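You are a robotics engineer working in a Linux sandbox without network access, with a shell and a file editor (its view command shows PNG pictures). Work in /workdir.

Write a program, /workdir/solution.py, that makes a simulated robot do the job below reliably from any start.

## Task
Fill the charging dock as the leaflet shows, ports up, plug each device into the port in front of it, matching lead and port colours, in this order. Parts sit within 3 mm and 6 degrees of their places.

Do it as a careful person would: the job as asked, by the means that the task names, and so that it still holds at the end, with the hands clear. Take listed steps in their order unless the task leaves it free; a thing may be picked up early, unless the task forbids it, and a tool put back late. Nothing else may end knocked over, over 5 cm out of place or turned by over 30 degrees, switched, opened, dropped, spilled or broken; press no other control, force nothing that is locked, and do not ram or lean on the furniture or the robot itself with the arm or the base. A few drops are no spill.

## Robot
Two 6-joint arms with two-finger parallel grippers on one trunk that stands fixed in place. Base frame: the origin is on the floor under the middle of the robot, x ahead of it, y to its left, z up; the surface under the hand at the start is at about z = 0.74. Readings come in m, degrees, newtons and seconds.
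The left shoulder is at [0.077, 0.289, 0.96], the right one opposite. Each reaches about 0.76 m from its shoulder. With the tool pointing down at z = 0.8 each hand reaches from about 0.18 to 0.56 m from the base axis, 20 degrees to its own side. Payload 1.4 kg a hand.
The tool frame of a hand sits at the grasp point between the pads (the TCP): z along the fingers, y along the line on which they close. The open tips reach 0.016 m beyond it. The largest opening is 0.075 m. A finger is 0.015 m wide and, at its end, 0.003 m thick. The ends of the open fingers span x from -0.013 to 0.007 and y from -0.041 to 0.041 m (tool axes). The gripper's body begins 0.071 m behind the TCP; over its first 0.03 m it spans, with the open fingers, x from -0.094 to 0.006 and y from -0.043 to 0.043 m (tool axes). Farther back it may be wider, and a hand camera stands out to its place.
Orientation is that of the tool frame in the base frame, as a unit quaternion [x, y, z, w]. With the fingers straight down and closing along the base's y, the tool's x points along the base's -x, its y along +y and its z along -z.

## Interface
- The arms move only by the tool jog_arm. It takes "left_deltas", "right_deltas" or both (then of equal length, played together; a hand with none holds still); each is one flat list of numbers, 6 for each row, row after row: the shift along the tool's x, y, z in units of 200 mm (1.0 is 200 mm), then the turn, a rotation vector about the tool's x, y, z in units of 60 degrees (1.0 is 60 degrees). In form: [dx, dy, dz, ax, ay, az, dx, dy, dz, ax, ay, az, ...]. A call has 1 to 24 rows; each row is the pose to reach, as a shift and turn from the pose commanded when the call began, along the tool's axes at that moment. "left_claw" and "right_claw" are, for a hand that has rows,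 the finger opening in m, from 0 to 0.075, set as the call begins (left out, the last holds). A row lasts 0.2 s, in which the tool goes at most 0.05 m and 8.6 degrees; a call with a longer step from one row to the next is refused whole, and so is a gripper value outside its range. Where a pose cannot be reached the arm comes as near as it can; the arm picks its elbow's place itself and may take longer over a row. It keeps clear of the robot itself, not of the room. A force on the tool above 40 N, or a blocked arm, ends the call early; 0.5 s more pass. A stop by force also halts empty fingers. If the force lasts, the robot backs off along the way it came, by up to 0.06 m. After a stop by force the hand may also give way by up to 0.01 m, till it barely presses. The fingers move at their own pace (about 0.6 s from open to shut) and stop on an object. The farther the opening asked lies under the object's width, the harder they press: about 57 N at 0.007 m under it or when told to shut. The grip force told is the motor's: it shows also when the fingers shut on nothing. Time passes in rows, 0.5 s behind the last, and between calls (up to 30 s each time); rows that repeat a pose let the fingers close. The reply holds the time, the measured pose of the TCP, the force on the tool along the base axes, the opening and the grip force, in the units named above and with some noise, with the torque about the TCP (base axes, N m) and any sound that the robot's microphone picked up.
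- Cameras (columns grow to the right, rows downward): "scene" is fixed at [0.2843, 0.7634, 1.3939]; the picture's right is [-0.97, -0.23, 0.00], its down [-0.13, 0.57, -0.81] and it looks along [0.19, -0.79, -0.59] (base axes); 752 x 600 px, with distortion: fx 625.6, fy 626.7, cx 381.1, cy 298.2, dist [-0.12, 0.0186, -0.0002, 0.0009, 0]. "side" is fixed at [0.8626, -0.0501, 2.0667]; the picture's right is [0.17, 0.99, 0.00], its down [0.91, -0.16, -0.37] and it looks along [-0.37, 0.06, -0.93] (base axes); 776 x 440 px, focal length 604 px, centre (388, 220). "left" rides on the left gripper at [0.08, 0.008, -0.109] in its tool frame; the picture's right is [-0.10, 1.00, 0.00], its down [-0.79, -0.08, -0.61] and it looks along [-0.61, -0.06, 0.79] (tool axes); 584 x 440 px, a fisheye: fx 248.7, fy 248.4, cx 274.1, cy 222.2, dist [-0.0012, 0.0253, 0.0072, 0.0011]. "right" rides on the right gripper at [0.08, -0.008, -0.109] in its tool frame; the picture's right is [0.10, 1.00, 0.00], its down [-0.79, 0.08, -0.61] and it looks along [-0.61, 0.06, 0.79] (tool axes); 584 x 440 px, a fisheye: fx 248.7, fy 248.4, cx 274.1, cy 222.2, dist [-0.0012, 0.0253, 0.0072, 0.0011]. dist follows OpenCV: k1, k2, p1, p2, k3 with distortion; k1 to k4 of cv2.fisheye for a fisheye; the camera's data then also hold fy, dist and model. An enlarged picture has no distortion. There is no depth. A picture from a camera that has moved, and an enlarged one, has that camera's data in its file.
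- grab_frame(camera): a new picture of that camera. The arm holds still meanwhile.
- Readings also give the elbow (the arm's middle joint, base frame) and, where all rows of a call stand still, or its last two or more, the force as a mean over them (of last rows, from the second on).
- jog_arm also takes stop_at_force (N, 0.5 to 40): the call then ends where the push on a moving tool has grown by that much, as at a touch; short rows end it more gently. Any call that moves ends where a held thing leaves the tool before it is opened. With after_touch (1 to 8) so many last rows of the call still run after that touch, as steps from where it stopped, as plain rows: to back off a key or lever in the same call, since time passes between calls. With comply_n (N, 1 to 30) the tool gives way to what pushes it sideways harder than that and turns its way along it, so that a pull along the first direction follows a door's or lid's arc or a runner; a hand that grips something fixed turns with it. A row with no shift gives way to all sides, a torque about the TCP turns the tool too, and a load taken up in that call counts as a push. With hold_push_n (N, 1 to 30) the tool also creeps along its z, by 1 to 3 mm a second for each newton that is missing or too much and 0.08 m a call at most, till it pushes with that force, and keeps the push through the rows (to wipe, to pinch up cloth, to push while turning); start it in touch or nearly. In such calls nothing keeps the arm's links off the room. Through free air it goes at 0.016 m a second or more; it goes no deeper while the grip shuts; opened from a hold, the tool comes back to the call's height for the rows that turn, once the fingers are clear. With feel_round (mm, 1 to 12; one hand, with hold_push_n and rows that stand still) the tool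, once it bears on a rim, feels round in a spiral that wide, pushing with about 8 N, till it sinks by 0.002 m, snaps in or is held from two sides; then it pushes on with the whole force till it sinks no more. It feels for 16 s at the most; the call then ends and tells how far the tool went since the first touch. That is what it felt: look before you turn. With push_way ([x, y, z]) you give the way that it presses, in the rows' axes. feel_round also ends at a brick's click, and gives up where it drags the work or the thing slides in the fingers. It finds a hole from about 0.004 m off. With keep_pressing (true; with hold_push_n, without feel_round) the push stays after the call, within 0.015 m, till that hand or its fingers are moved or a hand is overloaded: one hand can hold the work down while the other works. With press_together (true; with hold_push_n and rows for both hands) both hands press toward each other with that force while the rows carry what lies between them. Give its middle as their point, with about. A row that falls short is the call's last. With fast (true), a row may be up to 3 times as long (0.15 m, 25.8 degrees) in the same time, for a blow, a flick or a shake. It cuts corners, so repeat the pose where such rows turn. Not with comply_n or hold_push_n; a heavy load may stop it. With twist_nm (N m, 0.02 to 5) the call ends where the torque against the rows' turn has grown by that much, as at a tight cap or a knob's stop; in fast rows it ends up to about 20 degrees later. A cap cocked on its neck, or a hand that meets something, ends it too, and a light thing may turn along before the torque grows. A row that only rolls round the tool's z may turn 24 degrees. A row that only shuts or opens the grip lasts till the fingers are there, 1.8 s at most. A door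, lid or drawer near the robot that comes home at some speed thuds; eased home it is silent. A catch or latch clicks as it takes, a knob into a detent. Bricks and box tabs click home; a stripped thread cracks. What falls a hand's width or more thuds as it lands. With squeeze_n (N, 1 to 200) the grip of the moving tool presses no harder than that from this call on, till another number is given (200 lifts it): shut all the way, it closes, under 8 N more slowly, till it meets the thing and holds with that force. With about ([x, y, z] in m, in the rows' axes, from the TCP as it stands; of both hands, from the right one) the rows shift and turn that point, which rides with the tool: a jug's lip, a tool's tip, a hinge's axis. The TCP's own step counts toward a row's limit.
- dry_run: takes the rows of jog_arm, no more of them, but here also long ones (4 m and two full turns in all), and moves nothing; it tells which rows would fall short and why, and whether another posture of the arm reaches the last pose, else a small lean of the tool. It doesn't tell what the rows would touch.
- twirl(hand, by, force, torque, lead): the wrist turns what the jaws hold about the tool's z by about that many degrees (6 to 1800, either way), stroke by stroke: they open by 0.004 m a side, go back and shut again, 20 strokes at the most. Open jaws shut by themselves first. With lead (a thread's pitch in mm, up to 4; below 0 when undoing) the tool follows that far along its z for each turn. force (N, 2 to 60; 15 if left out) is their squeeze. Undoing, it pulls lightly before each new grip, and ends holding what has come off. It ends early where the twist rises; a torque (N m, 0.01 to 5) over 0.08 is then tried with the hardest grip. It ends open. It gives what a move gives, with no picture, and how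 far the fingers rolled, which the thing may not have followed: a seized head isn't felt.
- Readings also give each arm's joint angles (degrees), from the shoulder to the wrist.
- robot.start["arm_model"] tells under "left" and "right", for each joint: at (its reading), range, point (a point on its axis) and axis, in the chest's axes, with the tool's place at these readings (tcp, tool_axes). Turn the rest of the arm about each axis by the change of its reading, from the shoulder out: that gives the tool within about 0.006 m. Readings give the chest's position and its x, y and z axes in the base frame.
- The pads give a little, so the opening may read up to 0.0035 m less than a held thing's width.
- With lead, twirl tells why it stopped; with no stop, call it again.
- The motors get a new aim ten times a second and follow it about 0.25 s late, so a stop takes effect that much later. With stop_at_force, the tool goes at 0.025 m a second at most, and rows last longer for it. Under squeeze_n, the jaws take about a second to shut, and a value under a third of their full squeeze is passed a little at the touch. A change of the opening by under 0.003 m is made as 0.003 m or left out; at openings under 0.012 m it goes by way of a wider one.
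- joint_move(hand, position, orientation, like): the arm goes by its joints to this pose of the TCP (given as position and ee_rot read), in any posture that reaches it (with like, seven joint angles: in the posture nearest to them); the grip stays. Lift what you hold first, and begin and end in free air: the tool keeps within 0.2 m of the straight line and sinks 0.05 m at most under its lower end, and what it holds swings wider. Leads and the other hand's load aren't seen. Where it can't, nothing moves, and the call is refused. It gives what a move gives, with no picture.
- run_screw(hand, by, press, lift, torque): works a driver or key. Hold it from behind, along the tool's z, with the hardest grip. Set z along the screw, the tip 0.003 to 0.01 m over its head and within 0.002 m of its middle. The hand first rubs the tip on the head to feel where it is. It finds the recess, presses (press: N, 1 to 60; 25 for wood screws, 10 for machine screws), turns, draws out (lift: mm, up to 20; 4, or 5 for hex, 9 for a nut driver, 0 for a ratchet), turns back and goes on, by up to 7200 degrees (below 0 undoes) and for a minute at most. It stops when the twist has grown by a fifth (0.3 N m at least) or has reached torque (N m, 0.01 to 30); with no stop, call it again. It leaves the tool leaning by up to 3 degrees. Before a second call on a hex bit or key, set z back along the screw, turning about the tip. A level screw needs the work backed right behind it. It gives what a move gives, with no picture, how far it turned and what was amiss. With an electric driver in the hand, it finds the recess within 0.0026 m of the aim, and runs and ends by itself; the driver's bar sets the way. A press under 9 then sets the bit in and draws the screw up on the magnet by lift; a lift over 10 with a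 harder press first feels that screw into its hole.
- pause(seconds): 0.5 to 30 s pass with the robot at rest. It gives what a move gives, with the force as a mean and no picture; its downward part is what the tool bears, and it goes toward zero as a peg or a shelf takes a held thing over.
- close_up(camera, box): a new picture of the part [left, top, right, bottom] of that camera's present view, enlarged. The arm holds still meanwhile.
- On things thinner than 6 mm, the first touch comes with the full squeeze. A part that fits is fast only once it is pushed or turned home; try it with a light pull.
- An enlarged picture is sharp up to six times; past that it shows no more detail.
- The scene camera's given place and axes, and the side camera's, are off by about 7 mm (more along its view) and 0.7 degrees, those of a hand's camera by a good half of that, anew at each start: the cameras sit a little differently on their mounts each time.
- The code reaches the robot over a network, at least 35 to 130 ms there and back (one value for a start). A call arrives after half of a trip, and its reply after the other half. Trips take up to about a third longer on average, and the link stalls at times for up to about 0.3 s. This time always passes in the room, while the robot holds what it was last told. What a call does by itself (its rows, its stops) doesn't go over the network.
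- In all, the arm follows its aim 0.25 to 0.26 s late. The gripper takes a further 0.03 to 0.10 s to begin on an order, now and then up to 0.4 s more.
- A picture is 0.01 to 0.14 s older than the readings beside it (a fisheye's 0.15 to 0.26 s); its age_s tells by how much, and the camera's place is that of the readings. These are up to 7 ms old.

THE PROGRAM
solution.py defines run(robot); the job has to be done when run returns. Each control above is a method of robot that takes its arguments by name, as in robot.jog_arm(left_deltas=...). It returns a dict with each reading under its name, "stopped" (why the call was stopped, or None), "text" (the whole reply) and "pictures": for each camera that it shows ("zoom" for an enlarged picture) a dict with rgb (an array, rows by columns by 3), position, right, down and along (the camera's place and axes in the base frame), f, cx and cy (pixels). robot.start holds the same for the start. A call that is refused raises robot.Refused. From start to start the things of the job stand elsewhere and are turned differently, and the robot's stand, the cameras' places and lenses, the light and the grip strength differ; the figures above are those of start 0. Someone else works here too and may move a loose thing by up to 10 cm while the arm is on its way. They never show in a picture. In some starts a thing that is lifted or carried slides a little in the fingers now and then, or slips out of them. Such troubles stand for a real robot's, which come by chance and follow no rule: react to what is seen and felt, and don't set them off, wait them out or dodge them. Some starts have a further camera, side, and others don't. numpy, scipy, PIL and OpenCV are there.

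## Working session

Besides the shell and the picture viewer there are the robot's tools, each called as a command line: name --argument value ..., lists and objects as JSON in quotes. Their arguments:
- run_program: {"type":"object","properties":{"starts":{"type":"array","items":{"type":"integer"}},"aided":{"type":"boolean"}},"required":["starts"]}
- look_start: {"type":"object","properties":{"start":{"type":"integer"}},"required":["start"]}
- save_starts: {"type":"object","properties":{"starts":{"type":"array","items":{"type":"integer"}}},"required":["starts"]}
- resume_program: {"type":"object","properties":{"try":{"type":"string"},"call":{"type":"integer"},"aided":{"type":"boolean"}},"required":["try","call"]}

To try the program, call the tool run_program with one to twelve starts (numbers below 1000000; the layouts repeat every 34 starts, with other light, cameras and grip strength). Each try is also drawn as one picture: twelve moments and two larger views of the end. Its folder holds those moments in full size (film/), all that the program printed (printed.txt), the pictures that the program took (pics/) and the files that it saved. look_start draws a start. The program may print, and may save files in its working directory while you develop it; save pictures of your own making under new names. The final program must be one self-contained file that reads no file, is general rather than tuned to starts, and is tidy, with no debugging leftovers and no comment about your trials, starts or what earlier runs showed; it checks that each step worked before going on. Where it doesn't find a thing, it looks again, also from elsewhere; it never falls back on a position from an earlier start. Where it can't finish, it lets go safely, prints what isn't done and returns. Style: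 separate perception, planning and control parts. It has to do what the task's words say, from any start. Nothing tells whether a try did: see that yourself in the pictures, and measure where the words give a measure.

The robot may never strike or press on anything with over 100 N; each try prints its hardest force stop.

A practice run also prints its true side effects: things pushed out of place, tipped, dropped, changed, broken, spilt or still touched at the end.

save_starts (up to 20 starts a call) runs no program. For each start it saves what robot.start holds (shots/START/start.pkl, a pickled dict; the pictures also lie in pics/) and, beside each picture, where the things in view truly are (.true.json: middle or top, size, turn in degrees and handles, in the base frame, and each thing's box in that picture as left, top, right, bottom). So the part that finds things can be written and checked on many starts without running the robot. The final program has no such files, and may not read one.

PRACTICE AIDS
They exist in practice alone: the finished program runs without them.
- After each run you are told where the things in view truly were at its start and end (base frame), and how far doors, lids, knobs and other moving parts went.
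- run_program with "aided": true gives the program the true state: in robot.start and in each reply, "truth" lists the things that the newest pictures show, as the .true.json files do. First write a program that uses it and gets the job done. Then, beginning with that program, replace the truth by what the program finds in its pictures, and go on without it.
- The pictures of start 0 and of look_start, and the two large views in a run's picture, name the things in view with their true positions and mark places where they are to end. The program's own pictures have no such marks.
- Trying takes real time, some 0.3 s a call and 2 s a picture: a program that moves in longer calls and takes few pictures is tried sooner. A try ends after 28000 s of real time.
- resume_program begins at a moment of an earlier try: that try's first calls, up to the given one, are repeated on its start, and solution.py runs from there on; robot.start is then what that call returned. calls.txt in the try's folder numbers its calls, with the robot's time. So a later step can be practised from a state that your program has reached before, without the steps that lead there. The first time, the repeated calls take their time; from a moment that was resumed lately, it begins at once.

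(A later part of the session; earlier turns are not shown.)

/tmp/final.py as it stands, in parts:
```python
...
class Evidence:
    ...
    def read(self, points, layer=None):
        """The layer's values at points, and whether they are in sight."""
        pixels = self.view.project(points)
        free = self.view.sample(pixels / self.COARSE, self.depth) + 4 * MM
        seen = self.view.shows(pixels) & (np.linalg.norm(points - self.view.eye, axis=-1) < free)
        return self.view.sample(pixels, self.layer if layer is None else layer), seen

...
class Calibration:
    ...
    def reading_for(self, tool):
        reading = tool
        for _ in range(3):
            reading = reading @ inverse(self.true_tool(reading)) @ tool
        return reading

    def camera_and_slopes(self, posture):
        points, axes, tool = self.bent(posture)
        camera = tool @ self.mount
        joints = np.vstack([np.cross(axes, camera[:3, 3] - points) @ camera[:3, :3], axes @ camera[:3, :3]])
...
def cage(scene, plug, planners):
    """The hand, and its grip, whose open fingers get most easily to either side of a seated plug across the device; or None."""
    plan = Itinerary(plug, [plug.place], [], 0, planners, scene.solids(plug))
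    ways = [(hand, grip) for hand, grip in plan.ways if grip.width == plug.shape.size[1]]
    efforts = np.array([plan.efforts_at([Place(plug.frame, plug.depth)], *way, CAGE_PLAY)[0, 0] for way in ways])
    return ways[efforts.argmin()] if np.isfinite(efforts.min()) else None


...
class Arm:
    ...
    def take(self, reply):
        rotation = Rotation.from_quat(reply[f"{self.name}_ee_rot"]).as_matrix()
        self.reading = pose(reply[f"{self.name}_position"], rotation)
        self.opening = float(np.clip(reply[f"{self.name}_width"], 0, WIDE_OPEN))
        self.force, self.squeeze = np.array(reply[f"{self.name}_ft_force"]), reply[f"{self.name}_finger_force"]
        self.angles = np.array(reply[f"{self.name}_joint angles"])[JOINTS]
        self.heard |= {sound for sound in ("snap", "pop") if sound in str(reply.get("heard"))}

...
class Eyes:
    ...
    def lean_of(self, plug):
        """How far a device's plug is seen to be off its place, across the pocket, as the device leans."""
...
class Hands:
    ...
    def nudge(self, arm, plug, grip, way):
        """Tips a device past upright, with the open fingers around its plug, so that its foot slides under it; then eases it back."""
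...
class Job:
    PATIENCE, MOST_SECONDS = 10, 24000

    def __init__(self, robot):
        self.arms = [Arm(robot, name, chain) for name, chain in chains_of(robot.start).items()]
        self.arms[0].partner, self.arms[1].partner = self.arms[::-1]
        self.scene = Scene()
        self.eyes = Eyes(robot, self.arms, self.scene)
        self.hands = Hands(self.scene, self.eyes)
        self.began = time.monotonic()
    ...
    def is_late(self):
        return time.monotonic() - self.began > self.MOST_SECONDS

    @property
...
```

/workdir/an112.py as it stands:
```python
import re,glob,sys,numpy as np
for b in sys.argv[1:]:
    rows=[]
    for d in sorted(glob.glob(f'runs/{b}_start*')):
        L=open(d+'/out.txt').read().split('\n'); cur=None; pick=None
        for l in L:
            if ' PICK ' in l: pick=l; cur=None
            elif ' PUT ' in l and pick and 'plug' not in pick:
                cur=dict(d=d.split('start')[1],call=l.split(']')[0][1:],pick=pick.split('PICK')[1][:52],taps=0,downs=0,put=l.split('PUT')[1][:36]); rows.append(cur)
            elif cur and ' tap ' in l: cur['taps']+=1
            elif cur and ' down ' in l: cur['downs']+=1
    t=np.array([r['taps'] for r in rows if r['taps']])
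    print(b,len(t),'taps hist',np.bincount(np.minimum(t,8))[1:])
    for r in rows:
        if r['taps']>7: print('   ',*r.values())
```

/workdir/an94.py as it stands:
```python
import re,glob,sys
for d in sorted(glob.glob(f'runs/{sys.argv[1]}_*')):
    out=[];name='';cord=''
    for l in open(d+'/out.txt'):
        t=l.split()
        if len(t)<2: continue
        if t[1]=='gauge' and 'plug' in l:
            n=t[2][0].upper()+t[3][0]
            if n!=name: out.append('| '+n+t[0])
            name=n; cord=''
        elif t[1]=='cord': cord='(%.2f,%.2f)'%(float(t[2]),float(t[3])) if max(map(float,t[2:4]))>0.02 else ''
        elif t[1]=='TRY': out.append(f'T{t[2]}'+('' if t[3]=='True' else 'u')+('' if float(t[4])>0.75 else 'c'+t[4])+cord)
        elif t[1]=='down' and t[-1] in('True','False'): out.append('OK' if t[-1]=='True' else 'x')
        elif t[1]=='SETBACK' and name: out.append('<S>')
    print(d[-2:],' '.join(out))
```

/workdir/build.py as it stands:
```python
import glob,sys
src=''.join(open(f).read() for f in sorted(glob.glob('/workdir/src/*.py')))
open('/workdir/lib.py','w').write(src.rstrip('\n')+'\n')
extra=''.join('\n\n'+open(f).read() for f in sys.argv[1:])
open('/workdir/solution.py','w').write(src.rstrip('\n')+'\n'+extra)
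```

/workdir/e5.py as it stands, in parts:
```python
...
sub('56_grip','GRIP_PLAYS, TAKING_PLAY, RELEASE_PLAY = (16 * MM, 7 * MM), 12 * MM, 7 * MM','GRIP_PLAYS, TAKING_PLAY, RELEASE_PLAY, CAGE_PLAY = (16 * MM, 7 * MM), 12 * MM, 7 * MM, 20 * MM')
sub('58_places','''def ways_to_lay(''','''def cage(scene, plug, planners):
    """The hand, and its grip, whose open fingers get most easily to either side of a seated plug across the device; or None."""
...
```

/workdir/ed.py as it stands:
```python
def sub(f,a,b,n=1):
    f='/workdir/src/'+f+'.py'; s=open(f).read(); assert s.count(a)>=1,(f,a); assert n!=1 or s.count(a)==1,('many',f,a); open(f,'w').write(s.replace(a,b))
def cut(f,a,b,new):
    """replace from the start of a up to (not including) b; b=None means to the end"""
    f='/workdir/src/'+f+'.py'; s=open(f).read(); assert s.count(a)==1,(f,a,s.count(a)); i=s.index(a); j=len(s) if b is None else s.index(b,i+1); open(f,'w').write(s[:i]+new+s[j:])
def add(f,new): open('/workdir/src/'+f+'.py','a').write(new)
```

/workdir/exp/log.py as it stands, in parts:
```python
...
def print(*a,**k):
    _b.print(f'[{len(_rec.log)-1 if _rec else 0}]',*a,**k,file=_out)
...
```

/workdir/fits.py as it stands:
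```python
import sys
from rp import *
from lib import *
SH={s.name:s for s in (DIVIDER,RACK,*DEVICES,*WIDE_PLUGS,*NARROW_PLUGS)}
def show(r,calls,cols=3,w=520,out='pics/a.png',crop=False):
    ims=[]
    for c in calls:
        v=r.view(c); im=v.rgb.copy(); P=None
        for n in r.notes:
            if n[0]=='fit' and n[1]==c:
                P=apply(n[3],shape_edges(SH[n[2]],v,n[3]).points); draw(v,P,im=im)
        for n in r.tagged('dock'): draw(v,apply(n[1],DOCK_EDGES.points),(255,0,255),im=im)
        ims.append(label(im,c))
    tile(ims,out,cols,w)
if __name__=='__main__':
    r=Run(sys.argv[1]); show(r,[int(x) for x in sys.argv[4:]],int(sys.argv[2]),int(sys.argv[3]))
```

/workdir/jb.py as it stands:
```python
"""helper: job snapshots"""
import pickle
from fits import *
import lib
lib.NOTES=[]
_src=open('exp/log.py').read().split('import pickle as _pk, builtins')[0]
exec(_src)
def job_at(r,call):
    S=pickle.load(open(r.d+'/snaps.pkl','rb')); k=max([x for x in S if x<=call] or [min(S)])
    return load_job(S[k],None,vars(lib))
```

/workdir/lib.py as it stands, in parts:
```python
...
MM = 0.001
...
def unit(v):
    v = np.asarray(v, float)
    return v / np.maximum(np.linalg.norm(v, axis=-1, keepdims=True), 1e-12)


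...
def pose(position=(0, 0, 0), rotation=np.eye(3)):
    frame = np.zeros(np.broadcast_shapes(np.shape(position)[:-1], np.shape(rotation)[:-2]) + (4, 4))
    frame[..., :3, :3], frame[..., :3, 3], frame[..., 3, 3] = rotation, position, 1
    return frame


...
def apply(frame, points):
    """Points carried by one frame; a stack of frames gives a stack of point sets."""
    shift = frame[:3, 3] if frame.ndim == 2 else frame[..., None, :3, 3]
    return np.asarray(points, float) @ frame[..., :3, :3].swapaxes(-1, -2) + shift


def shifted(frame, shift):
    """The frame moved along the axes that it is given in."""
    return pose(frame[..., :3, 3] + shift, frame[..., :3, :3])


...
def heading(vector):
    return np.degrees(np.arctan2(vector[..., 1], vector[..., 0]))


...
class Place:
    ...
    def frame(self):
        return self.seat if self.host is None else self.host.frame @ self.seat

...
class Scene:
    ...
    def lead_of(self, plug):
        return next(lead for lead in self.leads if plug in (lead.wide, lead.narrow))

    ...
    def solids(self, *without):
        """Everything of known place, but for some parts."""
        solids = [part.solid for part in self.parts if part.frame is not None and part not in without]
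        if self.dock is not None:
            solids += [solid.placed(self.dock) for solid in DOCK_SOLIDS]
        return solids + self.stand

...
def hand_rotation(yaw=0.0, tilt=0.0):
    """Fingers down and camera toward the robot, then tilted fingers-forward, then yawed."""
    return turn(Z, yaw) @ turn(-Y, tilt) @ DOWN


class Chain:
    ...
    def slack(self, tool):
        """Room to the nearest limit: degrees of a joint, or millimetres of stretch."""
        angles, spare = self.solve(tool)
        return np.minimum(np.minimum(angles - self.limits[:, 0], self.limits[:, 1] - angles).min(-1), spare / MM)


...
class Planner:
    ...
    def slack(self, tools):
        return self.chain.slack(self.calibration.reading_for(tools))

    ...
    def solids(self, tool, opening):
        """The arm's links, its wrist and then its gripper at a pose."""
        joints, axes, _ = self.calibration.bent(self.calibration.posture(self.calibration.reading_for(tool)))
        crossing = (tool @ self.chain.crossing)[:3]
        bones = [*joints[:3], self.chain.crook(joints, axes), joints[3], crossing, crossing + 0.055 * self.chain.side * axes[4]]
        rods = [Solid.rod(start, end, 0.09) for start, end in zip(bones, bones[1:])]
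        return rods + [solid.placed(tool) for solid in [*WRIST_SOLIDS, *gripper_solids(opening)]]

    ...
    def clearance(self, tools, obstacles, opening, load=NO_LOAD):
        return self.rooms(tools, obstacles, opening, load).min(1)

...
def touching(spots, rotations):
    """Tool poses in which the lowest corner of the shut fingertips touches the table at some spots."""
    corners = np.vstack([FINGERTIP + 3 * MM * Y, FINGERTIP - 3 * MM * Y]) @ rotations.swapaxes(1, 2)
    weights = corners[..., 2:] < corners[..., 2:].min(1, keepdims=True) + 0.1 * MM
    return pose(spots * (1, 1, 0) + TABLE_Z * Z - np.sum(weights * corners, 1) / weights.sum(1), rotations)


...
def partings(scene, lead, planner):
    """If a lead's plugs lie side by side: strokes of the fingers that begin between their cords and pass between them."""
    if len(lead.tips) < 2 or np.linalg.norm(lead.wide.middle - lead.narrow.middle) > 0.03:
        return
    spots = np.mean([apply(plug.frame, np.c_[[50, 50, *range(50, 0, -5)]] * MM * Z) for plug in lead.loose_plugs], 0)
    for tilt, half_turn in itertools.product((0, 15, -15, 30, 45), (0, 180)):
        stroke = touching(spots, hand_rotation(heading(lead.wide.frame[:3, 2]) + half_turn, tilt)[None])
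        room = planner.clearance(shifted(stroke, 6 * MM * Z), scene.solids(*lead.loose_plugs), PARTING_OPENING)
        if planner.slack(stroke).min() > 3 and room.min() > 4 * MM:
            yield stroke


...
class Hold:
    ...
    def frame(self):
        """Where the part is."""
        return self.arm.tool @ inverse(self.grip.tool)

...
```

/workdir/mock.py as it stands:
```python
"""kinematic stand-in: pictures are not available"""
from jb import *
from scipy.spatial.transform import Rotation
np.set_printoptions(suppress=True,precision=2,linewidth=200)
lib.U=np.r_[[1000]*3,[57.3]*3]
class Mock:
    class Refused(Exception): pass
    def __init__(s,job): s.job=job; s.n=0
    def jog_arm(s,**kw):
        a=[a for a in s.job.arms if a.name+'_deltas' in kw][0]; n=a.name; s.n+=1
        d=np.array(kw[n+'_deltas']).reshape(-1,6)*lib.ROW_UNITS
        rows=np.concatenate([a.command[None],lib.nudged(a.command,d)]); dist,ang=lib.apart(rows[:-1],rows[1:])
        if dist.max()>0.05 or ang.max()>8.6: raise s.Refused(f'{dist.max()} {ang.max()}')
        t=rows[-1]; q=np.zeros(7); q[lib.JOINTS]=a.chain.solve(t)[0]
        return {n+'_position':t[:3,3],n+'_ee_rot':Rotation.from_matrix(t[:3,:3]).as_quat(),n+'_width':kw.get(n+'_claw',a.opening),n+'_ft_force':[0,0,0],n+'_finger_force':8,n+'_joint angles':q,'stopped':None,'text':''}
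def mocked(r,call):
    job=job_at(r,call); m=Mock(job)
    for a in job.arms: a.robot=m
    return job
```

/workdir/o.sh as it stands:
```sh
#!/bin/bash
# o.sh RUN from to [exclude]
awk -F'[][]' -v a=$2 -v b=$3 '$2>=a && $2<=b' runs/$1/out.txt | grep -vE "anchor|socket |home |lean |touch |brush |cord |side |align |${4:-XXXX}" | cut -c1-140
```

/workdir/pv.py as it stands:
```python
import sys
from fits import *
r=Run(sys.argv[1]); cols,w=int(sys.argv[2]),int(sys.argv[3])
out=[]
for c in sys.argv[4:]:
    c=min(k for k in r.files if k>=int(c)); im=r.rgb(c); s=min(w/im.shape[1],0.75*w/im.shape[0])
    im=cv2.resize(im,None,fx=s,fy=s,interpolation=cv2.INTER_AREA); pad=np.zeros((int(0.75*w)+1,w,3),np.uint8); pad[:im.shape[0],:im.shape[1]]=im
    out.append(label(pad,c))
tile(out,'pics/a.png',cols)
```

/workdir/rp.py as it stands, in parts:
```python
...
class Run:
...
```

run_program --starts '[125,129,118,119,121,127]' --aided true

```text
start 125: the program ran to its end; ended at 470 s after 238 calls; force stops 0; side effects: none; picture: runs/057_start125/film.png
truly, at the start (base frame, m): dock divider middle [0.433, 0.25, 0.775], turned -102.0 degrees; dock divider middle [0.426, 0.215, 0.775], turned -102.0 degrees; dock divider middle [0.418, 0.179, 0.775], turned -102.0 degrees; dock divider middle [0.411, 0.144, 0.775], turned -102.0 degrees; dock divider middle [0.403, 0.109, 0.775], turned -102.0 degrees; small phone middle [0.395, 0.074, 0.807], turned -102.0 degrees; big battery pack middle [0.53, 0.074, 0.792], turned -175.0 degrees; slim battery pack middle [0.567, 0.219, 0.786], turned -125.0 degrees; pocket speaker middle [0.512, 0.377, 0.78], turned 79.0 degrees; short red lead middle [0.341, -0.413, 0.755]; wide red plug middle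 [0.343, -0.313, 0.748], turned -53.0 degrees; narrow red plug middle [0.387, -0.327, 0.747], turned 61.0 degrees; short white lead middle [0.625, -0.425, 0.742]; wide white plug middle [0.619, -0.323, 0.744], turned -8.0 degrees; narrow white plug middle [0.657, -0.33, 0.744], turned -8.0 degrees; short blue lead middle [0.45, -0.401, 0.742]
truly, at the end (base frame, m): dock divider middle [0.433, 0.25, 0.775], turned -102.0 degrees; dock divider middle [0.426, 0.215, 0.775], turned -102.0 degrees; dock divider middle [0.418, 0.179, 0.775], turned -102.0 degrees; dock divider middle [0.411, 0.144, 0.775], turned -102.0 degrees; dock divider middle [0.403, 0.109, 0.775], turned -102.0 degrees; small phone middle [0.395, 0.074, 0.807], turned -102.0 degrees; big battery pack middle [0.53, 0.074, 0.792], turned -175.0 degrees; slim battery pack middle [0.567, 0.219, 0.786], turned -125.0 degrees; pocket speaker middle [0.512, 0.377, 0.78], turned 79.0 degrees; short red lead middle [0.239, -0.081, 0.742]; wide red plug middle [0.177, 0.008, 0.744], turned 21.0 degrees; narrow red plug middle [0.226, 0.011, 0.744], turned 27.0 degrees; short white lead middle [0.625, -0.425, 0.742]; wide white plug middle [0.619, -0.323, 0.744], turned -8.0 degrees; narrow white plug middle [0.657, -0.33, 0.744], turned -8.0 degrees; short blue lead middle [0.335, -0.189, 0.747]
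75] [ 0.46 -0.89  0.  ] -1.0
[233]   spot red [196.17 -17.98 774.  ]
[237]   plug wide red plug 1.28 [184.79  16.96 748.1 ] [ 0.39 -0.92  0.  ] -0.87
[237] GAP after tug 0.05021848712164881
[238] SETBACK a pose is out of reach
[238] real 543 cpu 130

start 129: the program ran to its end; ended at 432 s after 217 calls; force stops 0; side effects: none; picture: runs/057_start129/film.png
truly, at the start (base frame, m): dock divider middle [0.538, 0.248, 0.775], turned -85.0 degrees; dock divider middle [0.541, 0.212, 0.775], turned -85.0 degrees; dock divider middle [0.544, 0.176, 0.775], turned -85.0 degrees; dock divider middle [0.548, 0.14, 0.775], turned -85.0 degrees; dock divider middle [0.551, 0.104, 0.775], turned -85.0 degrees; small phone middle [0.554, 0.068, 0.807], turned -85.0 degrees; big battery pack middle [0.327, -0.098, 0.792], turned -164.0 degrees; slim battery pack middle [0.419, 0.06, 0.786], turned -137.0 degrees; pocket speaker middle [0.521, 0.372, 0.78], turned -106.0 degrees; short red lead middle [0.251, -0.323, 0.742]; wide red plug middle [0.276, -0.225, 0.744], turned -26.0 degrees; narrow red plug middle [0.31, -0.243, 0.744], turned -26.0 degrees; short white lead middle [0.733, -0.366, 0.742]; wide white plug middle [0.705, -0.27, 0.744], turned 2.0 degrees; narrow white plug middle [0.743, -0.264, 0.744], turned 2.0 degrees; short blue lead middle [0.596, -0.332, 0.742]
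truly, at the end (base frame, m): dock divider middle [0.538, 0.248, 0.775], turned -85.0 degrees; dock divider middle [0.541, 0.212, 0.775], turned -85.0 degrees; dock divider middle [0.544, 0.176, 0.775], turned -85.0 degrees; dock divider middle [0.548, 0.14, 0.775], turned -85.0 degrees; dock divider middle [0.551, 0.104, 0.775], turned -85.0 degrees; small phone middle [0.554, 0.068, 0.807], turned -85.0 degrees; big battery pack middle [0.327, -0.098, 0.792], turned -164.0 degrees; slim battery pack middle [0.419, 0.06, 0.786], turned -137.0 degrees; pocket speaker middle [0.521, 0.372, 0.78], turned -106.0 degrees; short red lead middle [0.362, 0.011, 0.744]; wide red plug middle [0.289, -0.077, 0.744], turned -31.0 degrees; narrow red plug middle [0.361, -0.081, 0.744], turned -21.0 degrees; short white lead middle [0.733, -0.366, 0.742]; wide white plug middle [0.705, -0.27, 0.744], turned 2.0 degrees; narrow white plug middle [0.743, -0.264, 0.744], turned 2.0 degrees; short blue lead middle [0.343, -0.218, 0.749]
   spot red [410.53 -13.82 744.  ]
[213]   spot red [384.28 -73.82 744.  ]
[217]   plug narrow red plug 1.58 [ 372.66 -103.78  743.75] [0.4  0.92 0.  ] -1.0
[217] GAP after tug 0.07114654256137358
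[217] COST 19.610148322065513
[217] real 537 cpu 129

start 118: the program ran to its end; ended at 385 s after 201 calls; force stops 0; side effects: none; picture: runs/057_start118/film.png
truly, at the start (base frame, m): dock divider middle [0.509, 0.305, 0.775], turned -100.0 degrees; dock divider middle [0.502, 0.269, 0.775], turned -100.0 degrees; dock divider middle [0.496, 0.234, 0.775], turned -100.0 degrees; dock divider middle [0.489, 0.198, 0.775], turned -100.0 degrees; dock divider middle [0.483, 0.163, 0.775], turned -100.0 degrees; small phone middle [0.476, 0.128, 0.807], turned -100.0 degrees; big battery pack middle [0.582, 0.0, 0.792], turned -30.0 degrees; slim battery pack middle [0.322, 0.27, 0.786], turned -21.0 degrees; pocket speaker middle [0.222, 0.082, 0.78], turned -138.0 degrees; short red lead middle [0.448, -0.396, 0.743]; wide red plug middle [0.387, -0.315, 0.744], turned 26.0 degrees; narrow red plug middle [0.421, -0.299, 0.744], turned 24.0 degrees; short white lead middle [0.544, -0.352, 0.743]; wide white plug middle [0.532, -0.252, 0.744], turned -6.0 degrees; narrow white plug middle [0.57, -0.257, 0.744], turned -6.0 degrees; short blue lead middle [0.474, -0.413, 0.743]
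truly, at the end (base frame, m): dock divider middle [0.509, 0.305, 0.775], turned -100.0 degrees; dock divider middle [0.502, 0.269, 0.775], turned -100.0 degrees; dock divider middle [0.496, 0.234, 0.775], turned -100.0 degrees; dock divider middle [0.489, 0.198, 0.775], turned -100.0 degrees; dock divider middle [0.483, 0.163, 0.775], turned -100.0 degrees; small phone middle [0.476, 0.128, 0.807], turned -100.0 degrees; big battery pack middle [0.582, 0.0, 0.792], turned -30.0 degrees; slim battery pack middle [0.322, 0.27, 0.786], turned -21.0 degrees; pocket speaker middle [0.222, 0.082, 0.78], turned -138.0 degrees; short red lead middle [0.326, -0.089, 0.743]; wide red plug middle [0.223, -0.119, 0.744], turned -57.0 degrees; narrow red plug middle [0.272, -0.176, 0.744], turned -51.0 degrees; short white lead middle [0.544, -0.352, 0.743]; wide white plug middle [0.532, -0.252, 0.744], turned -6.0 degrees; narrow white plug middle [0.57, -0.257, 0.744], turned -6.0 degrees; short blue lead middle [0.307, -0.202, 0.744]
.83  743.75] [0.79 0.62 0.  ] -1.0
[196]   spot red [ 238.43 -117.95  744.  ]
[201]   plug wide red plug 1.6 [ 206.45 -135.01  744.5 ] [0.88 0.48 0.  ] -1.0
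[201] GAP after tug 0.07365453302362082
[201] COST 7.9385579662882275
[201] real 482 cpu 105

start 119: the program ran to its end; ended at 334 s after 180 calls; force stops 0; side effects: none; picture: runs/057_start119/film.png
truly, at the start (base frame, m): dock divider middle [0.48, 0.324, 0.775], turned -98.0 degrees; dock divider middle [0.474, 0.288, 0.775], turned -98.0 degrees; dock divider middle [0.469, 0.252, 0.775], turned -98.0 degrees; dock divider middle [0.464, 0.217, 0.775], turned -98.0 degrees; dock divider middle [0.459, 0.181, 0.775], turned -98.0 degrees; small phone middle [0.454, 0.145, 0.807], turned -98.0 degrees; big battery pack middle [0.626, 0.373, 0.792], turned 151.0 degrees; slim battery pack middle [0.632, 0.063, 0.786], turned 165.0 degrees; pocket speaker middle [0.251, 0.241, 0.78], turned -138.0 degrees; short red lead middle [0.337, -0.307, 0.742]; wide red plug middle [0.331, -0.205, 0.744], turned -8.0 degrees; narrow red plug middle [0.369, -0.212, 0.744], turned -8.0 degrees; short white lead middle [0.657, -0.345, 0.742]; wide white plug middle [0.678, -0.246, 0.744], turned -23.0 degrees; narrow white plug middle [0.713, -0.262, 0.744], turned -23.0 degrees; short blue lead middle [0.592, -0.248, 0.742]
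truly, at the end (base frame, m): dock divider middle [0.48, 0.324, 0.775], turned -98.0 degrees; dock divider middle [0.474, 0.288, 0.775], turned -98.0 degrees; dock divider middle [0.469, 0.252, 0.775], turned -98.0 degrees; dock divider middle [0.464, 0.217, 0.775], turned -98.0 degrees; dock divider middle [0.459, 0.181, 0.775], turned -98.0 degrees; small phone middle [0.454, 0.145, 0.807], turned -98.0 degrees; big battery pack middle [0.626, 0.373, 0.792], turned 151.0 degrees; slim battery pack middle [0.632, 0.063, 0.786], turned 165.0 degrees; pocket speaker middle [0.251, 0.241, 0.78], turned -138.0 degrees; short red lead middle [0.318, -0.024, 0.744]; wide red plug middle [0.213, -0.031, 0.744], turned -69.0 degrees; narrow red plug middle [0.243, -0.094, 0.744], turned -65.0 degrees; short white lead middle [0.657, -0.345, 0.742]; wide white plug middle [0.678, -0.246, 0.744], turned -23.0 degrees; narrow white plug middle [0.713, -0.262, 0.744], turned -23.0 degrees; short blue lead middle [0.345, -0.124, 0.755]
5.85 -80.63 746.47] [0.88 0.47 0.  ] 0.87
[176]   spot red [247.19  -6.92 744.  ]
[180]   plug wide red plug 1.69 [214.9  -18.01 744.5 ] [0.92 0.38 0.  ] -1.0
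[180] GAP after tug 0.06802680078383098
[180] COST 7.899328706157356
[180] real 323 cpu 45

start 121: the program ran to its end; ended at 431 s after 209 calls; force stops 0; side effects: none; picture: runs/057_start121/film.png
truly, at the start (base frame, m): dock divider middle [0.413, 0.198, 0.775], turned -110.0 degrees; dock divider middle [0.401, 0.164, 0.775], turned -110.0 degrees; dock divider middle [0.389, 0.13, 0.775], turned -110.0 degrees; dock divider middle [0.377, 0.096, 0.775], turned -110.0 degrees; dock divider middle [0.365, 0.062, 0.775], turned -110.0 degrees; small phone middle [0.353, 0.028, 0.807], turned -110.0 degrees; big battery pack middle [0.51, 0.334, 0.792], turned 153.0 degrees; slim battery pack middle [0.628, -0.139, 0.786], turned 112.0 degrees; pocket speaker middle [0.331, 0.341, 0.78], turned -13.0 degrees; short red lead middle [0.285, -0.312, 0.742]; wide red plug middle [0.306, -0.213, 0.744], turned -23.0 degrees; narrow red plug middle [0.341, -0.229, 0.744], turned -23.0 degrees; short white lead middle [0.633, -0.457, 0.742]; wide white plug middle [0.604, -0.36, 0.744], turned 6.0 degrees; narrow white plug middle [0.641, -0.357, 0.744], turned 6.0 degrees; short blue lead middle [0.48, -0.413, 0.742]
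truly, at the end (base frame, m): dock divider middle [0.413, 0.198, 0.775], turned -110.0 degrees; dock divider middle [0.401, 0.164, 0.775], turned -110.0 degrees; dock divider middle [0.389, 0.13, 0.775], turned -110.0 degrees; dock divider middle [0.377, 0.096, 0.775], turned -110.0 degrees; dock divider middle [0.365, 0.062, 0.775], turned -110.0 degrees; small phone middle [0.353, 0.028, 0.807], turned -110.0 degrees; big battery pack middle [0.51, 0.334, 0.792], turned 153.0 degrees; slim battery pack middle [0.628, -0.139, 0.786], turned 112.0 degrees; pocket speaker middle [0.331, 0.341, 0.78], turned -13.0 degrees; short red lead middle [0.324, -0.126, 0.742]; wide red plug middle [0.247, -0.183, 0.744], turned 119.0 degrees; narrow red plug middle [0.234, -0.173, 0.744], turned 121.0 degrees; short white lead middle [0.633, -0.457, 0.742]; wide white plug middle [0.604, -0.36, 0.744], turned 6.0 degrees; narrow white plug middle [0.641, -0.357, 0.744], turned 6.0 degrees; short blue lead middle [0.313, -0.29, 0.744]
9]   plug narrow red plug 1.53 [ 191.71 -232.38  743.75] [0.85 0.52 0.  ] -1.0
[209]   plug wide red plug 1.39 [ 203.26 -240.92  748.1 ] [0.87 0.49 0.  ] 0.87
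[209] GAP squeezed 0.016626557473442327
[209] COST 25.6669888263193
[209] real 530 cpu 135

start 127: the program ran to its end; ended at 341 s after 185 calls; force stops 0; side effects: none; picture: runs/057_start127/film.png
truly, at the start (base frame, m): dock divider middle [0.39, 0.295, 0.775], turned -110.0 degrees; dock divider middle [0.378, 0.261, 0.775], turned -110.0 degrees; dock divider middle [0.366, 0.228, 0.775], turned -110.0 degrees; dock divider middle [0.353, 0.194, 0.775], turned -110.0 degrees; dock divider middle [0.341, 0.16, 0.775], turned -110.0 degrees; small phone middle [0.329, 0.126, 0.807], turned -110.0 degrees; big battery pack middle [0.501, 0.384, 0.792], turned 16.0 degrees; slim battery pack middle [0.546, 0.113, 0.786], turned 86.0 degrees; pocket speaker middle [0.586, 0.018, 0.78], turned 102.0 degrees; short red lead middle [0.312, -0.371, 0.742]; wide red plug middle [0.313, -0.269, 0.744], turned -11.0 degrees; narrow red plug middle [0.35, -0.278, 0.744], turned -11.0 degrees; short white lead middle [0.691, -0.322, 0.742]; wide white plug middle [0.665, -0.224, 0.744], turned 4.0 degrees; narrow white plug middle [0.703, -0.223, 0.744], turned 4.0 degrees; short blue lead middle [0.547, -0.291, 0.742]
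truly, at the end (base frame, m): dock divider middle [0.39, 0.295, 0.775], turned -110.0 degrees; dock divider middle [0.378, 0.261, 0.775], turned -110.0 degrees; dock divider middle [0.366, 0.228, 0.775], turned -110.0 degrees; dock divider middle [0.353, 0.194, 0.775], turned -110.0 degrees; dock divider middle [0.341, 0.16, 0.775], turned -110.0 degrees; small phone middle [0.329, 0.126, 0.807], turned -110.0 degrees; big battery pack middle [0.501, 0.384, 0.792], turned 16.0 degrees; slim battery pack middle [0.546, 0.113, 0.786], turned 86.0 degrees; pocket speaker middle [0.586, 0.018, 0.78], turned 102.0 degrees; short red lead middle [0.321, -0.042, 0.742]; wide red plug middle [0.257, -0.128, 0.744], turned 128.0 degrees; narrow red plug middle [0.224, -0.071, 0.744], turned 125.0 degrees; short white lead middle [0.691, -0.322, 0.742]; wide white plug middle [0.665, -0.224, 0.744], turned 4.0 degrees; narrow white plug middle [0.703, -0.223, 0.744], turned 4.0 degrees; short blue lead middle [0.32, -0.163, 0.748]
87.55 743.75] [0.82 0.57 0.  ] -1.0
[181]   spot red [ 264.38 -124.77  744.  ]
[185]   plug wide red plug 1.64 [ 237.66 -145.99  744.5 ] [0.79 0.61 0.  ] -1.0
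[185] GAP after tug 0.06573970414390289
[185] COST 7.944805131537335
[185] real 338 cpu 48
```

```bash
cd /workdir; for d in runs/057_start*; do echo $d; grep -h "GAP\|COST\|PART\|SETBACK\|Error" $d/out.txt | cut -c1-110; done
```

```text
runs/057_start118
[118] GAP after tug 0.03985729646728031
[140] GAP squeezed 0.016111579134069024
[140] COST inf
[201] GAP after tug 0.07365453302362082
[201] COST 7.9385579662882275
runs/057_start119
[116] GAP after tug 0.03849672867462982
[124] SETBACK the right arm was stopped: out of reach
[180] GAP after tug 0.06802680078383098
[180] COST 7.899328706157356
runs/057_start121
[111] GAP after tug 0.040023340012254584
[133] GAP squeezed 0.01760245172686052
[133] COST inf
[187] GAP after tug 0.02943932676520349
[209] GAP squeezed 0.016626557473442327
[209] COST 25.6669888263193
runs/057_start125
[123] GAP after tug 0.04749574001335927
[145] GAP squeezed 0.017261584802970933
[145] COST inf
[145] PART [ 301.92 -220.41  756.27] [13.87 15.    0.  ]
[169] GAP parted 0.0739034879892146
[169] COST 15.360935450577333
[237] GAP after tug 0.05021848712164881
[238] SETBACK a pose is out of reach
runs/057_start127
[118] GAP after tug 0.033644067996192205
[126] SETBACK the right arm was stopped: out of reach
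[185] GAP after tug 0.06573970414390289
[185] COST 7.944805131537335
runs/057_start129
[115] GAP after tug 0.040738154519600125
[140] GAP squeezed 0.017406250071465738
[140] COST inf
[217] GAP after tug 0.07114654256137358
[217] COST 19.610148322065513
```

```bash
cd /workdir && cat > an120.py <<'E'
import re
from mock import *
cases=[]
for run,c in (('057_start118',140),('057_start121',133),('057_start121',209),('057_start129',140),('057_start125',145)):
    r=Run(run); job=mocked(r,c); sc=job.scene
    for l in open(r.d+'/out.txt'):
        m=re.match(r'\[(\d+)\]\s+plug (.*? plug) \S+ \[(.*?)\] \[(.*?)\]',l)
        if m and int(m[1])<=c:
            p=[p for p in sc.plugs if p.shape.name==m[2]][0]; z=lib.unit(np.array(m[4].split(),float)); y=lib.unit(np.cross(z,-lib.Z))
            p.frame=lib.pose(np.array(m[3].split(),float)/1000,np.c_[np.cross(y,z),y,z]); lead=sc.lead_of(p)
    cases.append((run,c,job,lead))
if __name__=='__main__':
  for run,c,job,lead in cases:
    pl=job.arms[1].planner; sc=job.scene
    spots=np.mean([apply(plug.frame, np.c_[[50,35,20,5]] * MM * Z) for plug in lead.loose_plugs], 0)
    print(run,c,spots[0]*1000,lib.heading(lead.wide.frame[:3,2]),len(list(lib.partings(sc,lead,pl))))
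    for tilt in (-15,0,15,30):
        s=lib.touching(spots,lib.hand_rotation(lib.heading(lead.wide.frame[:3,2]),tilt)[None])
        print('  ',tilt,pl.slack(s).round(0),(pl.clearance(lib.shifted(s,6*MM*Z),sc.solids(*lead.loose_plugs),0.032)*1000).round(0))
E
python3 an120.py; python3 pv.py 057_start125 3 420 145 160 169
```

```text
057_start118 140 [ 251.71 -246.19  747.28] 39.73230287195577 0
   -15 [48. 46. 43. 39.] [  6.   6.  -4. -17.]
   0 [36. 33. 29. 26.] [ -5. -17. -29. -38.]
   15 [23. 19. 16. 13.] [-25. -37. -49. -62.]
   30 [9. 6. 3. 1.] [-44. -56. -68. -80.]
057_start121 133 [ 215.59 -325.5   744.12] 41.775477393480095 0
   -15 [43. 39. 36. 32.] [  6.   2. -10. -19.]
   0 [30. 27. 23. 20.] [-10. -22. -34. -38.]
   15 [18. 15. 12. 10.] [-30. -42. -53. -64.]
   30 [6. 4. 2. 0.] [-48. -60. -71. -81.]
057_start121 209 [ 240.59 -211.34  745.92] 29.389011466320344 0
   -15 [42. 44. 46. 48.] [ 6.  6.  6. -5.]
   0 [48. 44. 40. 36.] [  6.  -7. -20. -33.]
   15 [32. 29. 25. 22.] [-17. -30. -43. -56.]
   30 [16. 13.  9.  6.] [-38. -51. -64. -77.]
057_start129 140 [ 303.71 -226.03  747.83] 30.96375653207352 0
   -15 [47. 49. 50. 46.] [-4. -1.  3.  6.]
   0 [43. 39. 36. 32.] [  0.   5.  -4. -17.]
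   15 [28. 25. 21. 18.] [ -2. -14. -27. -40.]
   30 [13.  9.  6.  3.] [-22. -35. -48. -60.]
057_start125 145 [ 302.69 -220.15  744.12] 13.897176315015358 1
   -15 [45. 47. 49. 48.] [6. 6. 6. 4.]
   0 [45. 41. 37. 34.] [  6.   1. -13. -27.]
   15 [30. 26. 23. 19.] [-10. -24. -39. -53.]
   30 [14. 10.  7.  4.] [-34. -48. -62. -76.]
```

View /workdir/pics/a.png

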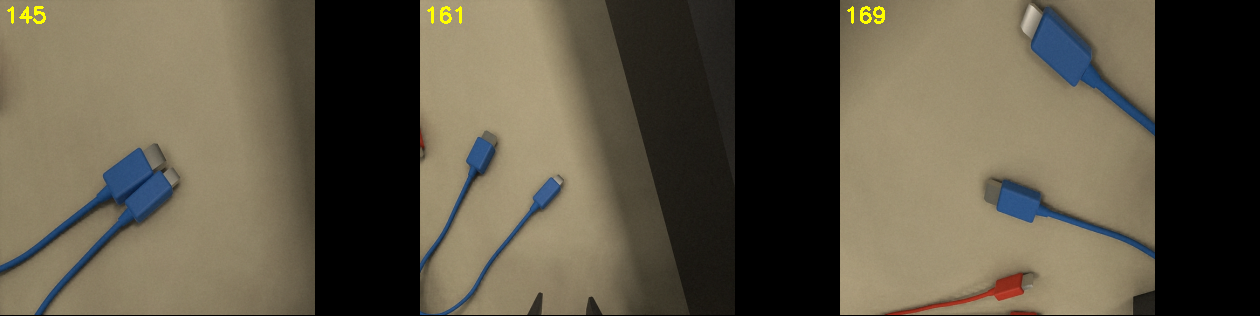

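```bash
cd /workdir && python3 - <<'E'
from ed import *
sub('58_places','np.c_[[50, 50, *range(50, 0, -5)]]','np.c_[[50, 50, *range(50, 20, -5)]]')
sub('58_places','itertools.product((0, 15, -15, 30, 45), (0, 180))','itertools.product((0, -15, 15, -30, 30, -45, 45), (0, 180))')
sub('90_job','''        for _ in range(3):
            lean, way = self.eyes.lean_of(plug), cage(self.scene, plug, self.planners)
            print("LEAN", lean * 1000, way is not None)
            if np.linalg.norm(lean) < 4.8 * MM or way is None:
                return
            self.hands.nudge(self.arms[way[0]], plug, way[1], -unit(lean))
''','''        for nudges_left in (3, 2, 1, 0):
            lean, way = self.eyes.lean_of(plug), cage(self.scene, plug, self.planners)
            print("LEAN", lean * 1000, way is not None)
            if np.linalg.norm(lean) < 4.8 * MM:
                return
            if way is None or not nudges_left:
                break
            self.hands.nudge(self.arms[way[0]], plug, way[1], -unit(lean))
        print(f"The {plug.place.host.shape.name} still leans in its pocket.")  # KEEP
''')
E
python3 build.py exp/log.py; python3 an120.py | grep -v "^  "; python3 clean.py /tmp/final.py; grep -n "print" /tmp/final.py; sed -n 1,60p /tmp/final.py
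```

```text
057_start118 140 [ 251.71 -246.19  747.28] 39.73230287195577 1
057_start121 133 [ 215.59 -325.5   744.12] 41.775477393480095 1
057_start121 209 [ 240.59 -211.34  745.92] 29.389011466320344 2
057_start129 140 [ 303.71 -226.03  747.83] 30.96375653207352 0
057_start125 145 [ 302.69 -220.15  744.12] 13.897176315015358 1
undefined set()
3347 lines; longest 146
3257:        print(f"The {plug.place.host.shape.name} still leans in its pocket.")
3342:        print("Not in place: " + ", ".join(left) if left else "The dock is filled and every device is plugged in.")
"""Fill the charging dock as its leaflet shows and plug every device in."""
import contextlib
from dataclasses import dataclass, replace
import itertools
import time

import cv2
import numpy as np
from scipy import ndimage
from scipy.sparse.csgraph import dijkstra
from scipy.spatial import ConvexHull
from scipy.spatial.transform import Rotation

MM = 0.001
TABLE_Z = 0.74
X, Y, Z = np.eye(3)


class Setback(Exception):
    """A step did not go as planned; the job takes stock and tries again."""


class Stop(Setback):
    """An arm's move was refused or cut short."""


# ======================================================================
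# Geometry. A frame is a 4 x 4 matrix; most helpers also take stacks of them.
# ======================================================================

def unit(v):
    v = np.asarray(v, float)
    return v / np.maximum(np.linalg.norm(v, axis=-1, keepdims=True), 1e-12)


def dot(a, b):
    return np.sum(a * b, axis=-1)


def cross_matrix(vector):
    return np.cross(np.eye(3), np.asarray(vector, float)[..., None, :])


def spin(vector):
    """Rotation matrix of a rotation vector in radians."""
    angle, cross = np.linalg.norm(vector, axis=-1)[..., None, None] / np.pi, cross_matrix(vector)
    return np.eye(3) + np.sinc(angle) * cross + 0.5 * np.sinc(angle / 2) ** 2 * cross @ cross


def turn(axis, degrees):
    return spin(np.radians(degrees)[..., None] * np.asarray(axis, float))


def pose(position=(0, 0, 0), rotation=np.eye(3)):
    frame = np.zeros(np.broadcast_shapes(np.shape(position)[:-1], np.shape(rotation)[:-2]) + (4, 4))
    frame[..., :3, :3], frame[..., :3, 3], frame[..., 3, 3] = rotation, position, 1
    return frame


def inverse(frame):
```

```bash
cd /workdir && python3 an94.py 056 2>&1 | tail -30 | cut -c1-200; python3 an112.py 056 | tail -14 | cut -c1-200; ./o.sh 056_start121 915 1000 "anchor|home|socket|brush|cord|WATCH|side|gauge|align" | cut -c1-130 | head -50
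```

```text
18 | Wr[488] T0 OK | Nr[545] T0 OK | Ww[631] T0c0.0(0.36,0.01) T1 OK T0 OK | Nw[880] T0 OK | Wb[963] T0 OK | Nb[1019] T0 OK | Wy[1142] T0c0.0(0.33,0.11) T1c0.0(0.20,0.03) T2c0.0(0.25,0.06) OK | Ny[124
19 | Wr[468] T0 OK | Nr[530] T0 OK | Ww[683] T0 OK | Nw[743] T0 OK | Wb[818] T0 OK | Nb[876] T0 OK | Wy[1001] T0 OK | Ny[1058] T0 OK
20 | Wr[394] T0 OK | Nr[448] T0 OK | Ww[550] T0 OK | Nw[605] T0 OK | Wb[704] T0 OK | Nb[763] T0 OK | Wy[889] T0 OK | Ny[944] T0 OK
21 | Wr[462] T0 OK | Nr[522] T0 x T1c0.0 T2c0.5 x T3c0.5 OK | Ww[740] T0 OK <S> | Nw[824] T0 OK | Wb[907] T0 x T1 x T2c0.0(0.16,0.38) x T3c0.0(0.10,0.30) OK | Nb[1064] T0 OK | Wy[1145] T0c0.0(0.12,0.0
22 | Wr[444] T0 OK | Nr[510] T0 x T1 x <S> <S> <S> <S> T0 OK | Ww[772] T0 OK | Nw[833] T0 OK | Wb[914] T0c0.0(0.00,0.11) T1c0.0(0.30,0.06) T2 OK | Nb[1006] T0 OK | Wy[1089] T0c0.0(0.32,0.20) T1c0.0(0.
23 | Wr[495] T0 OK | Nr[553] T0 OK | Ww[641] T0 OK | Nw[699] T0c0.5 T1c0.61 T2 OK | Wb[817] T0 OK | Nb[873] T0 OK <S> | Wy[1003] T0 OK | Ny[1048] T0 OK
24 | Wr[549] T0 OK | Nr[605] T0 OK | Ww[774] T0 OK | Nw[835] T0 OK | Wb[923] T0c0.0(0.18,0.02) T1c0.0(0.17,0.01) T2c0.0(0.21,0.01) OK | Nb[1001] T0 OK | Wy[1128] T0 OK <S> | Ny[1233] T0 OK
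25 | Wr[563] T0 OK | Nr[623] T0 OK <S> | Ww[779] T0 OK | Nw[870] T0 OK <S> <S> <S> <S> <S> <S> <S> <S> | Wy[1270] T0 OK | Ny[1347] T0 OK | Wb[1444] T0 OK | Nb[1494] T0 OK
26 | Wr[568] T0 OK | Nr[625] T0 x T1 OK <S> | Ww[815] T0 OK | Nw[901] T0 OK | Wb[992] T0 OK | Nb[1049] T0 OK | Wy[1183] T0 OK | Ny[1241] T0 OK
27 | Wr[508] T0 OK | Nr[554] T0 OK | Ww[644] T0c0.0(0.00,0.07) T1c0.0(0.00,0.13) T2c0.0(0.00,0.08) OK | Nw[743] <S> <S> T0 OK | Wb[890] T0 OK | Nb[949] T0 OK | Wy[1028] T0 OK | Ny[1115] T0 OK
28 | Wr[511] T0 OK | Nr[565] T0 OK | Ww[692] T0 OK | Nw[781] T0 OK | Wb[883] T0 OK | Nb[976] T0 OK | Wy[1058] T0 OK | Ny[1129] T0 OK
29 | Wr[554] T0 OK | Nr[610] T0 OK | Ww[728] T0 OK | Nw[793] T0 OK <S> <S> <S> <S> <S> <S> | Wy[1101] T0 OK | Ny[1179] T0 OK | Wb[1249] T0(0.05,0.00) OK | Nb[1318] T0 OK
056 119 taps hist [81 23  3  1  0  2  4  5]
    123 347  phone 5.6 left [-23.38 -20.     0.  ] 0.016 8 1  0.4 True [519.65  70.68 754.  ]
    124 180  divider 6.5 left [  6.49 -40.    -0.  ] 0.016 9 1  0.4 True [ 511.06 -103.95  760.  ]
    126 197  divider 14.8 left [-87.7 -40.    0. ] 0.016 8 1  5.5 False [488.99 314.63 744.95]
    126 414  phone 5.5 left [  2.3 -20.    0. ] 0.016 8 1  0.3 True [514.78 114.1  754.  ]
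    128 74  divider 6.4 right [ 16.35 -40.    -0.  ] 0.016 8 1  0.3 True [ 506.63 -257.25  760.  ]
[916]   TRY 0 True 1.0 False
[917]   dip [ 0.63  0.18  7.76  0.01 -0.16  0.18] [-2.  -1.4  5. ]
[918]   press 5 0 [-0.92  0.17  5.94  0.22  0.25  0.03] [-0.1 -0.2  3.2] set()
[919]   press 10 0 [-3.44  0.33  2.44  0.39  0.87 -0.28] [4.  0.3 7.7] set()
[920]   press 10 3.5 [-3.64  0.59  2.32  0.34  0.88 -0.44] [ 3.2 -0.7  4.8] set()
[921]   press 15 0 [-6.02 -0.75 -0.26 -0.21  1.39 -0.6 ] [ 6.1 -1.3  9.5] set()
[922]   press 20 0 [-7.69 -1.71 -2.73 -0.05  1.65 -0.91] [10.5 -0.2 13.2] set()
[923]   press 13 5 [-4.31  0.26 -0.04  0.55  1.13 -0.59] [5.  0.  7.7] set()
[924]   press 24 0 [-8.51 -1.95 -3.59  0.2   2.   -0.65] [11.6 -1.1 13. ] set()
[925]   press 28 0 [-10.06  -2.29  -5.06  -0.15   2.16  -0.7 ] [15.6 -0.4 14.1] set()
[926]   press 18 6 [-7.43 -1.41 -2.32  0.35  1.75 -0.7 ] [11.   0.6  7.5] set()
[927]   STOP the right arm was stopped: stopped in row 5 (right hand): the arm was blocked; the commanded pose is now the measured
[927]   press 32 0 [-0.49  0.48  2.73  1.   -0.66 -1.25] [-2.9 -2.5  4.3] set()
[929]   down [-0.94  0.94  3.45  0.68  0.61 -0.12] [ 5.   1.3 -5.1] False
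[946]   TRY 1 True 1.0 False
[947]   dip [ 1.23 -1.02  8.21  0.12 -0.39  0.03] [-2.9 -0.5  5.3]
[948]   press 5 0 [ 0.01 -1.3   5.49  0.13  0.02  0.02] [-0.6 -0.5  6.8] set()
[949]   press 10 0 [-2.67 -0.8   3.2   0.29  0.27 -0.03] [ 2.5 -0.1  6.8] set()
[950]   press 10 3.5 [-2.61 -1.    2.67  0.34  0.38 -0.13] [3.8 1.5 6. ] set()
[951]   press 15 0 [-5.43 -2.07  0.09  0.14  0.99 -0.24] [ 5.6 -0.6  9.7] set()
[952]   press 20 0 [-7.28 -2.68 -1.8   0.05  1.15 -0.8 ] [ 9.7  0.6 12. ] set()
[953]   press 13 5 [-3.46 -1.12  0.86  0.6   0.79 -0.39] [5.5 0.6 5.9] set()
[954]   press 24 0 [-8.05 -3.11 -3.29  0.41  1.61 -0.76] [ 8.7 -1.2 13.7] set()
[955]   press 28 0 [-9.39 -3.82 -5.54 -0.35  2.02 -0.76] [12.3 -1.4 14.5] set()
[956]   press 18 6 [-6.92 -2.74 -2.58  0.1   1.51 -0.65] [ 7.8 -0.1  8.8] set()
[957]   STOP the right arm was stopped: stopped in row 5 (right hand): the arm was blocked; the commanded pose is now the measured
[957]   press 32 0 [ 0.31 -1.32  2.17  0.58 -0.9  -1.16] [-4.5 -3.   8.1] set()
[959]   down [-0.55  0.08  2.89  0.49  0.64 -0.44] [ 7.1  3.  -5.6] False
[978]   TRY 2 True 0.0 False
[979]   dip [-0.01 -0.51  6.79 -0.12  0.11  0.31] [-3.9 -1.9  4.1]
[980]   press 5 0 [-1.32 -0.78  4.69 -0.06  0.47  0.21] [-2.   0.9  6.4] set()
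[981]   press 10 0 [-4.01 -0.23  2.32 -0.05  0.98  0.21] [3.2 1.2 7.8] set()
[982]   press 10 3.5 [-3.87  0.3   1.69  0.37  1.14 -0.09] [1.8 1.1 5.9] set()
[983]   press 15 0 [-7.17 -1.02 -1.8   0.02  1.76 -0.15] [ 3.   0.2 12. ] set()
[984]   press 20 0 [-8.64 -1.27 -3.32  0.19  1.76 -0.46] [ 6.3 -2.5 15. ] set()
[985]   press 13 5 [-5.86 -0.01 -1.24  0.53  1.24 -0.14] [6.6 2.5 3.8] set()
[986]   press 24 0 [-9.54 -1.62 -4.5   0.44  2.26 -0.2 ] [15.8  2.9 10.6] set()
[987]   press 28 0 [-10.31  -1.55  -6.03   0.39   2.26  -0.35] [17.4  0.5 12.5] set()
[988]   press 18 6 [-7.9  -0.89 -4.14  0.34  2.37 -0.25] [ 6.7 -0.4  9. ] set()
[989]   STOP the right arm was stopped: stopped in row 5 (right hand): the arm was blocked; the commanded pose is now the measured
[989]   press 32 0 [-1.24  0.92  0.51  1.29 -0.04 -0.9 ] [-3.3 -3.   4.8] set()
[991]   down [-1.87  1.89  2.09  0.87  0.88 -0.08] [  9.5   2.7 -12. ] False
```

```bash
cd /workdir && python3 - <<'E'
from rp import *
for run in ('055_start110','055_start114','049_start94','049_start95','049_start101','056_start125'):
    r=Run(run); print(run,[q['t'] for n,k,q in r.log if n=='jog_arm' and 't' in q][-1], r.log[0][2]['t'], open(r.d+'/out.txt').read()[-24:].strip())
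E
python3 - <<'E'
from ed import *
sub('70_arm','''        self.reading = pose(reply[f"{self.name}_position"], rotation)
''','''        self.reading, self.clock = pose(reply[f"{self.name}_position"], rotation), reply["t"]
''')
sub('90_job','PATIENCE, MOST_SECONDS = 10, 24000','PATIENCE, MOST_ROBOT_SECONDS, MOST_REAL_SECONDS = 10, 8000, 25000')
sub('90_job','''        return time.monotonic() - self.began > self.MOST_SECONDS
''','''        return max(arm.clock for arm in self.arms) > self.MOST_ROBOT_SECONDS or time.monotonic() - self.began > self.MOST_REAL_SECONDS
''')
E
python3 build.py exp/log.py; python3 clean.py /tmp/final.py; grep -n "^# [A-Z]" /tmp/final.py; grep -n -i "start [0-9]\|trial\|debug\|earlier run\|open(\|pickle\|TODO\|truth" /tmp/final.py; python3 -m pyflakes /tmp/final.py 2>&1 | head
```

```text
055_start110 5077.9 0.0 015] real 6600 cpu 1747
055_start114 5272.2 0.0 494] real 6601 cpu 1058
049_start94 3560.2 0.0 1757] real 6601 cpu 801
049_start95 4222.9 0.0 852] real 6601 cpu 1070
049_start101 4041.7 0.0 2003] real 6601 cpu 771
056_start125 3478.6 0.0 519] real 5148 cpu 1354
undefined set()
3347 lines; longest 146
28:# Geometry. A frame is a 4 x 4 matrix; most helpers also take stacks of them.
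182:# The parts, by their own measures
184:# Dock frame: origin in the middle of the top face, x from the ports to the pockets,
297:# The gripper, in the tool frame: a finger's reach toward -x and its thickness at each z, in millimetres.
322:# Perception: pictures and edge fitting
616:# Perception: the dock
687:# Perception: searching for a part by its colour and silhouette
823:# Perception: measuring a part whose pose is roughly known
914:# Perception: leads
995:# Perception: what is known of the table
1302:# Planning: the arm's kinematics
1487:# Planning: keeping clear
1665:# Planning: grips and the way of a part to its goal
2035:# Control: one arm
2208:# Control: looking
2671:# Control: picking up and putting in
3085:# The job
2160:    def reopen(self, opening, solids):
2727:        arm.reopen(grip.opening(play), self.scene.obstacles())
2924:        taker.reopen(grip.opening(TAKING_PLAY), obstacles)
3028:        arm.reopen(grip.opening(CAGE_PLAY), self.scene.obstacles())
3038:        arm.reopen(opening, self.scene.obstacles())
python3.13: No module named pyflakes
```

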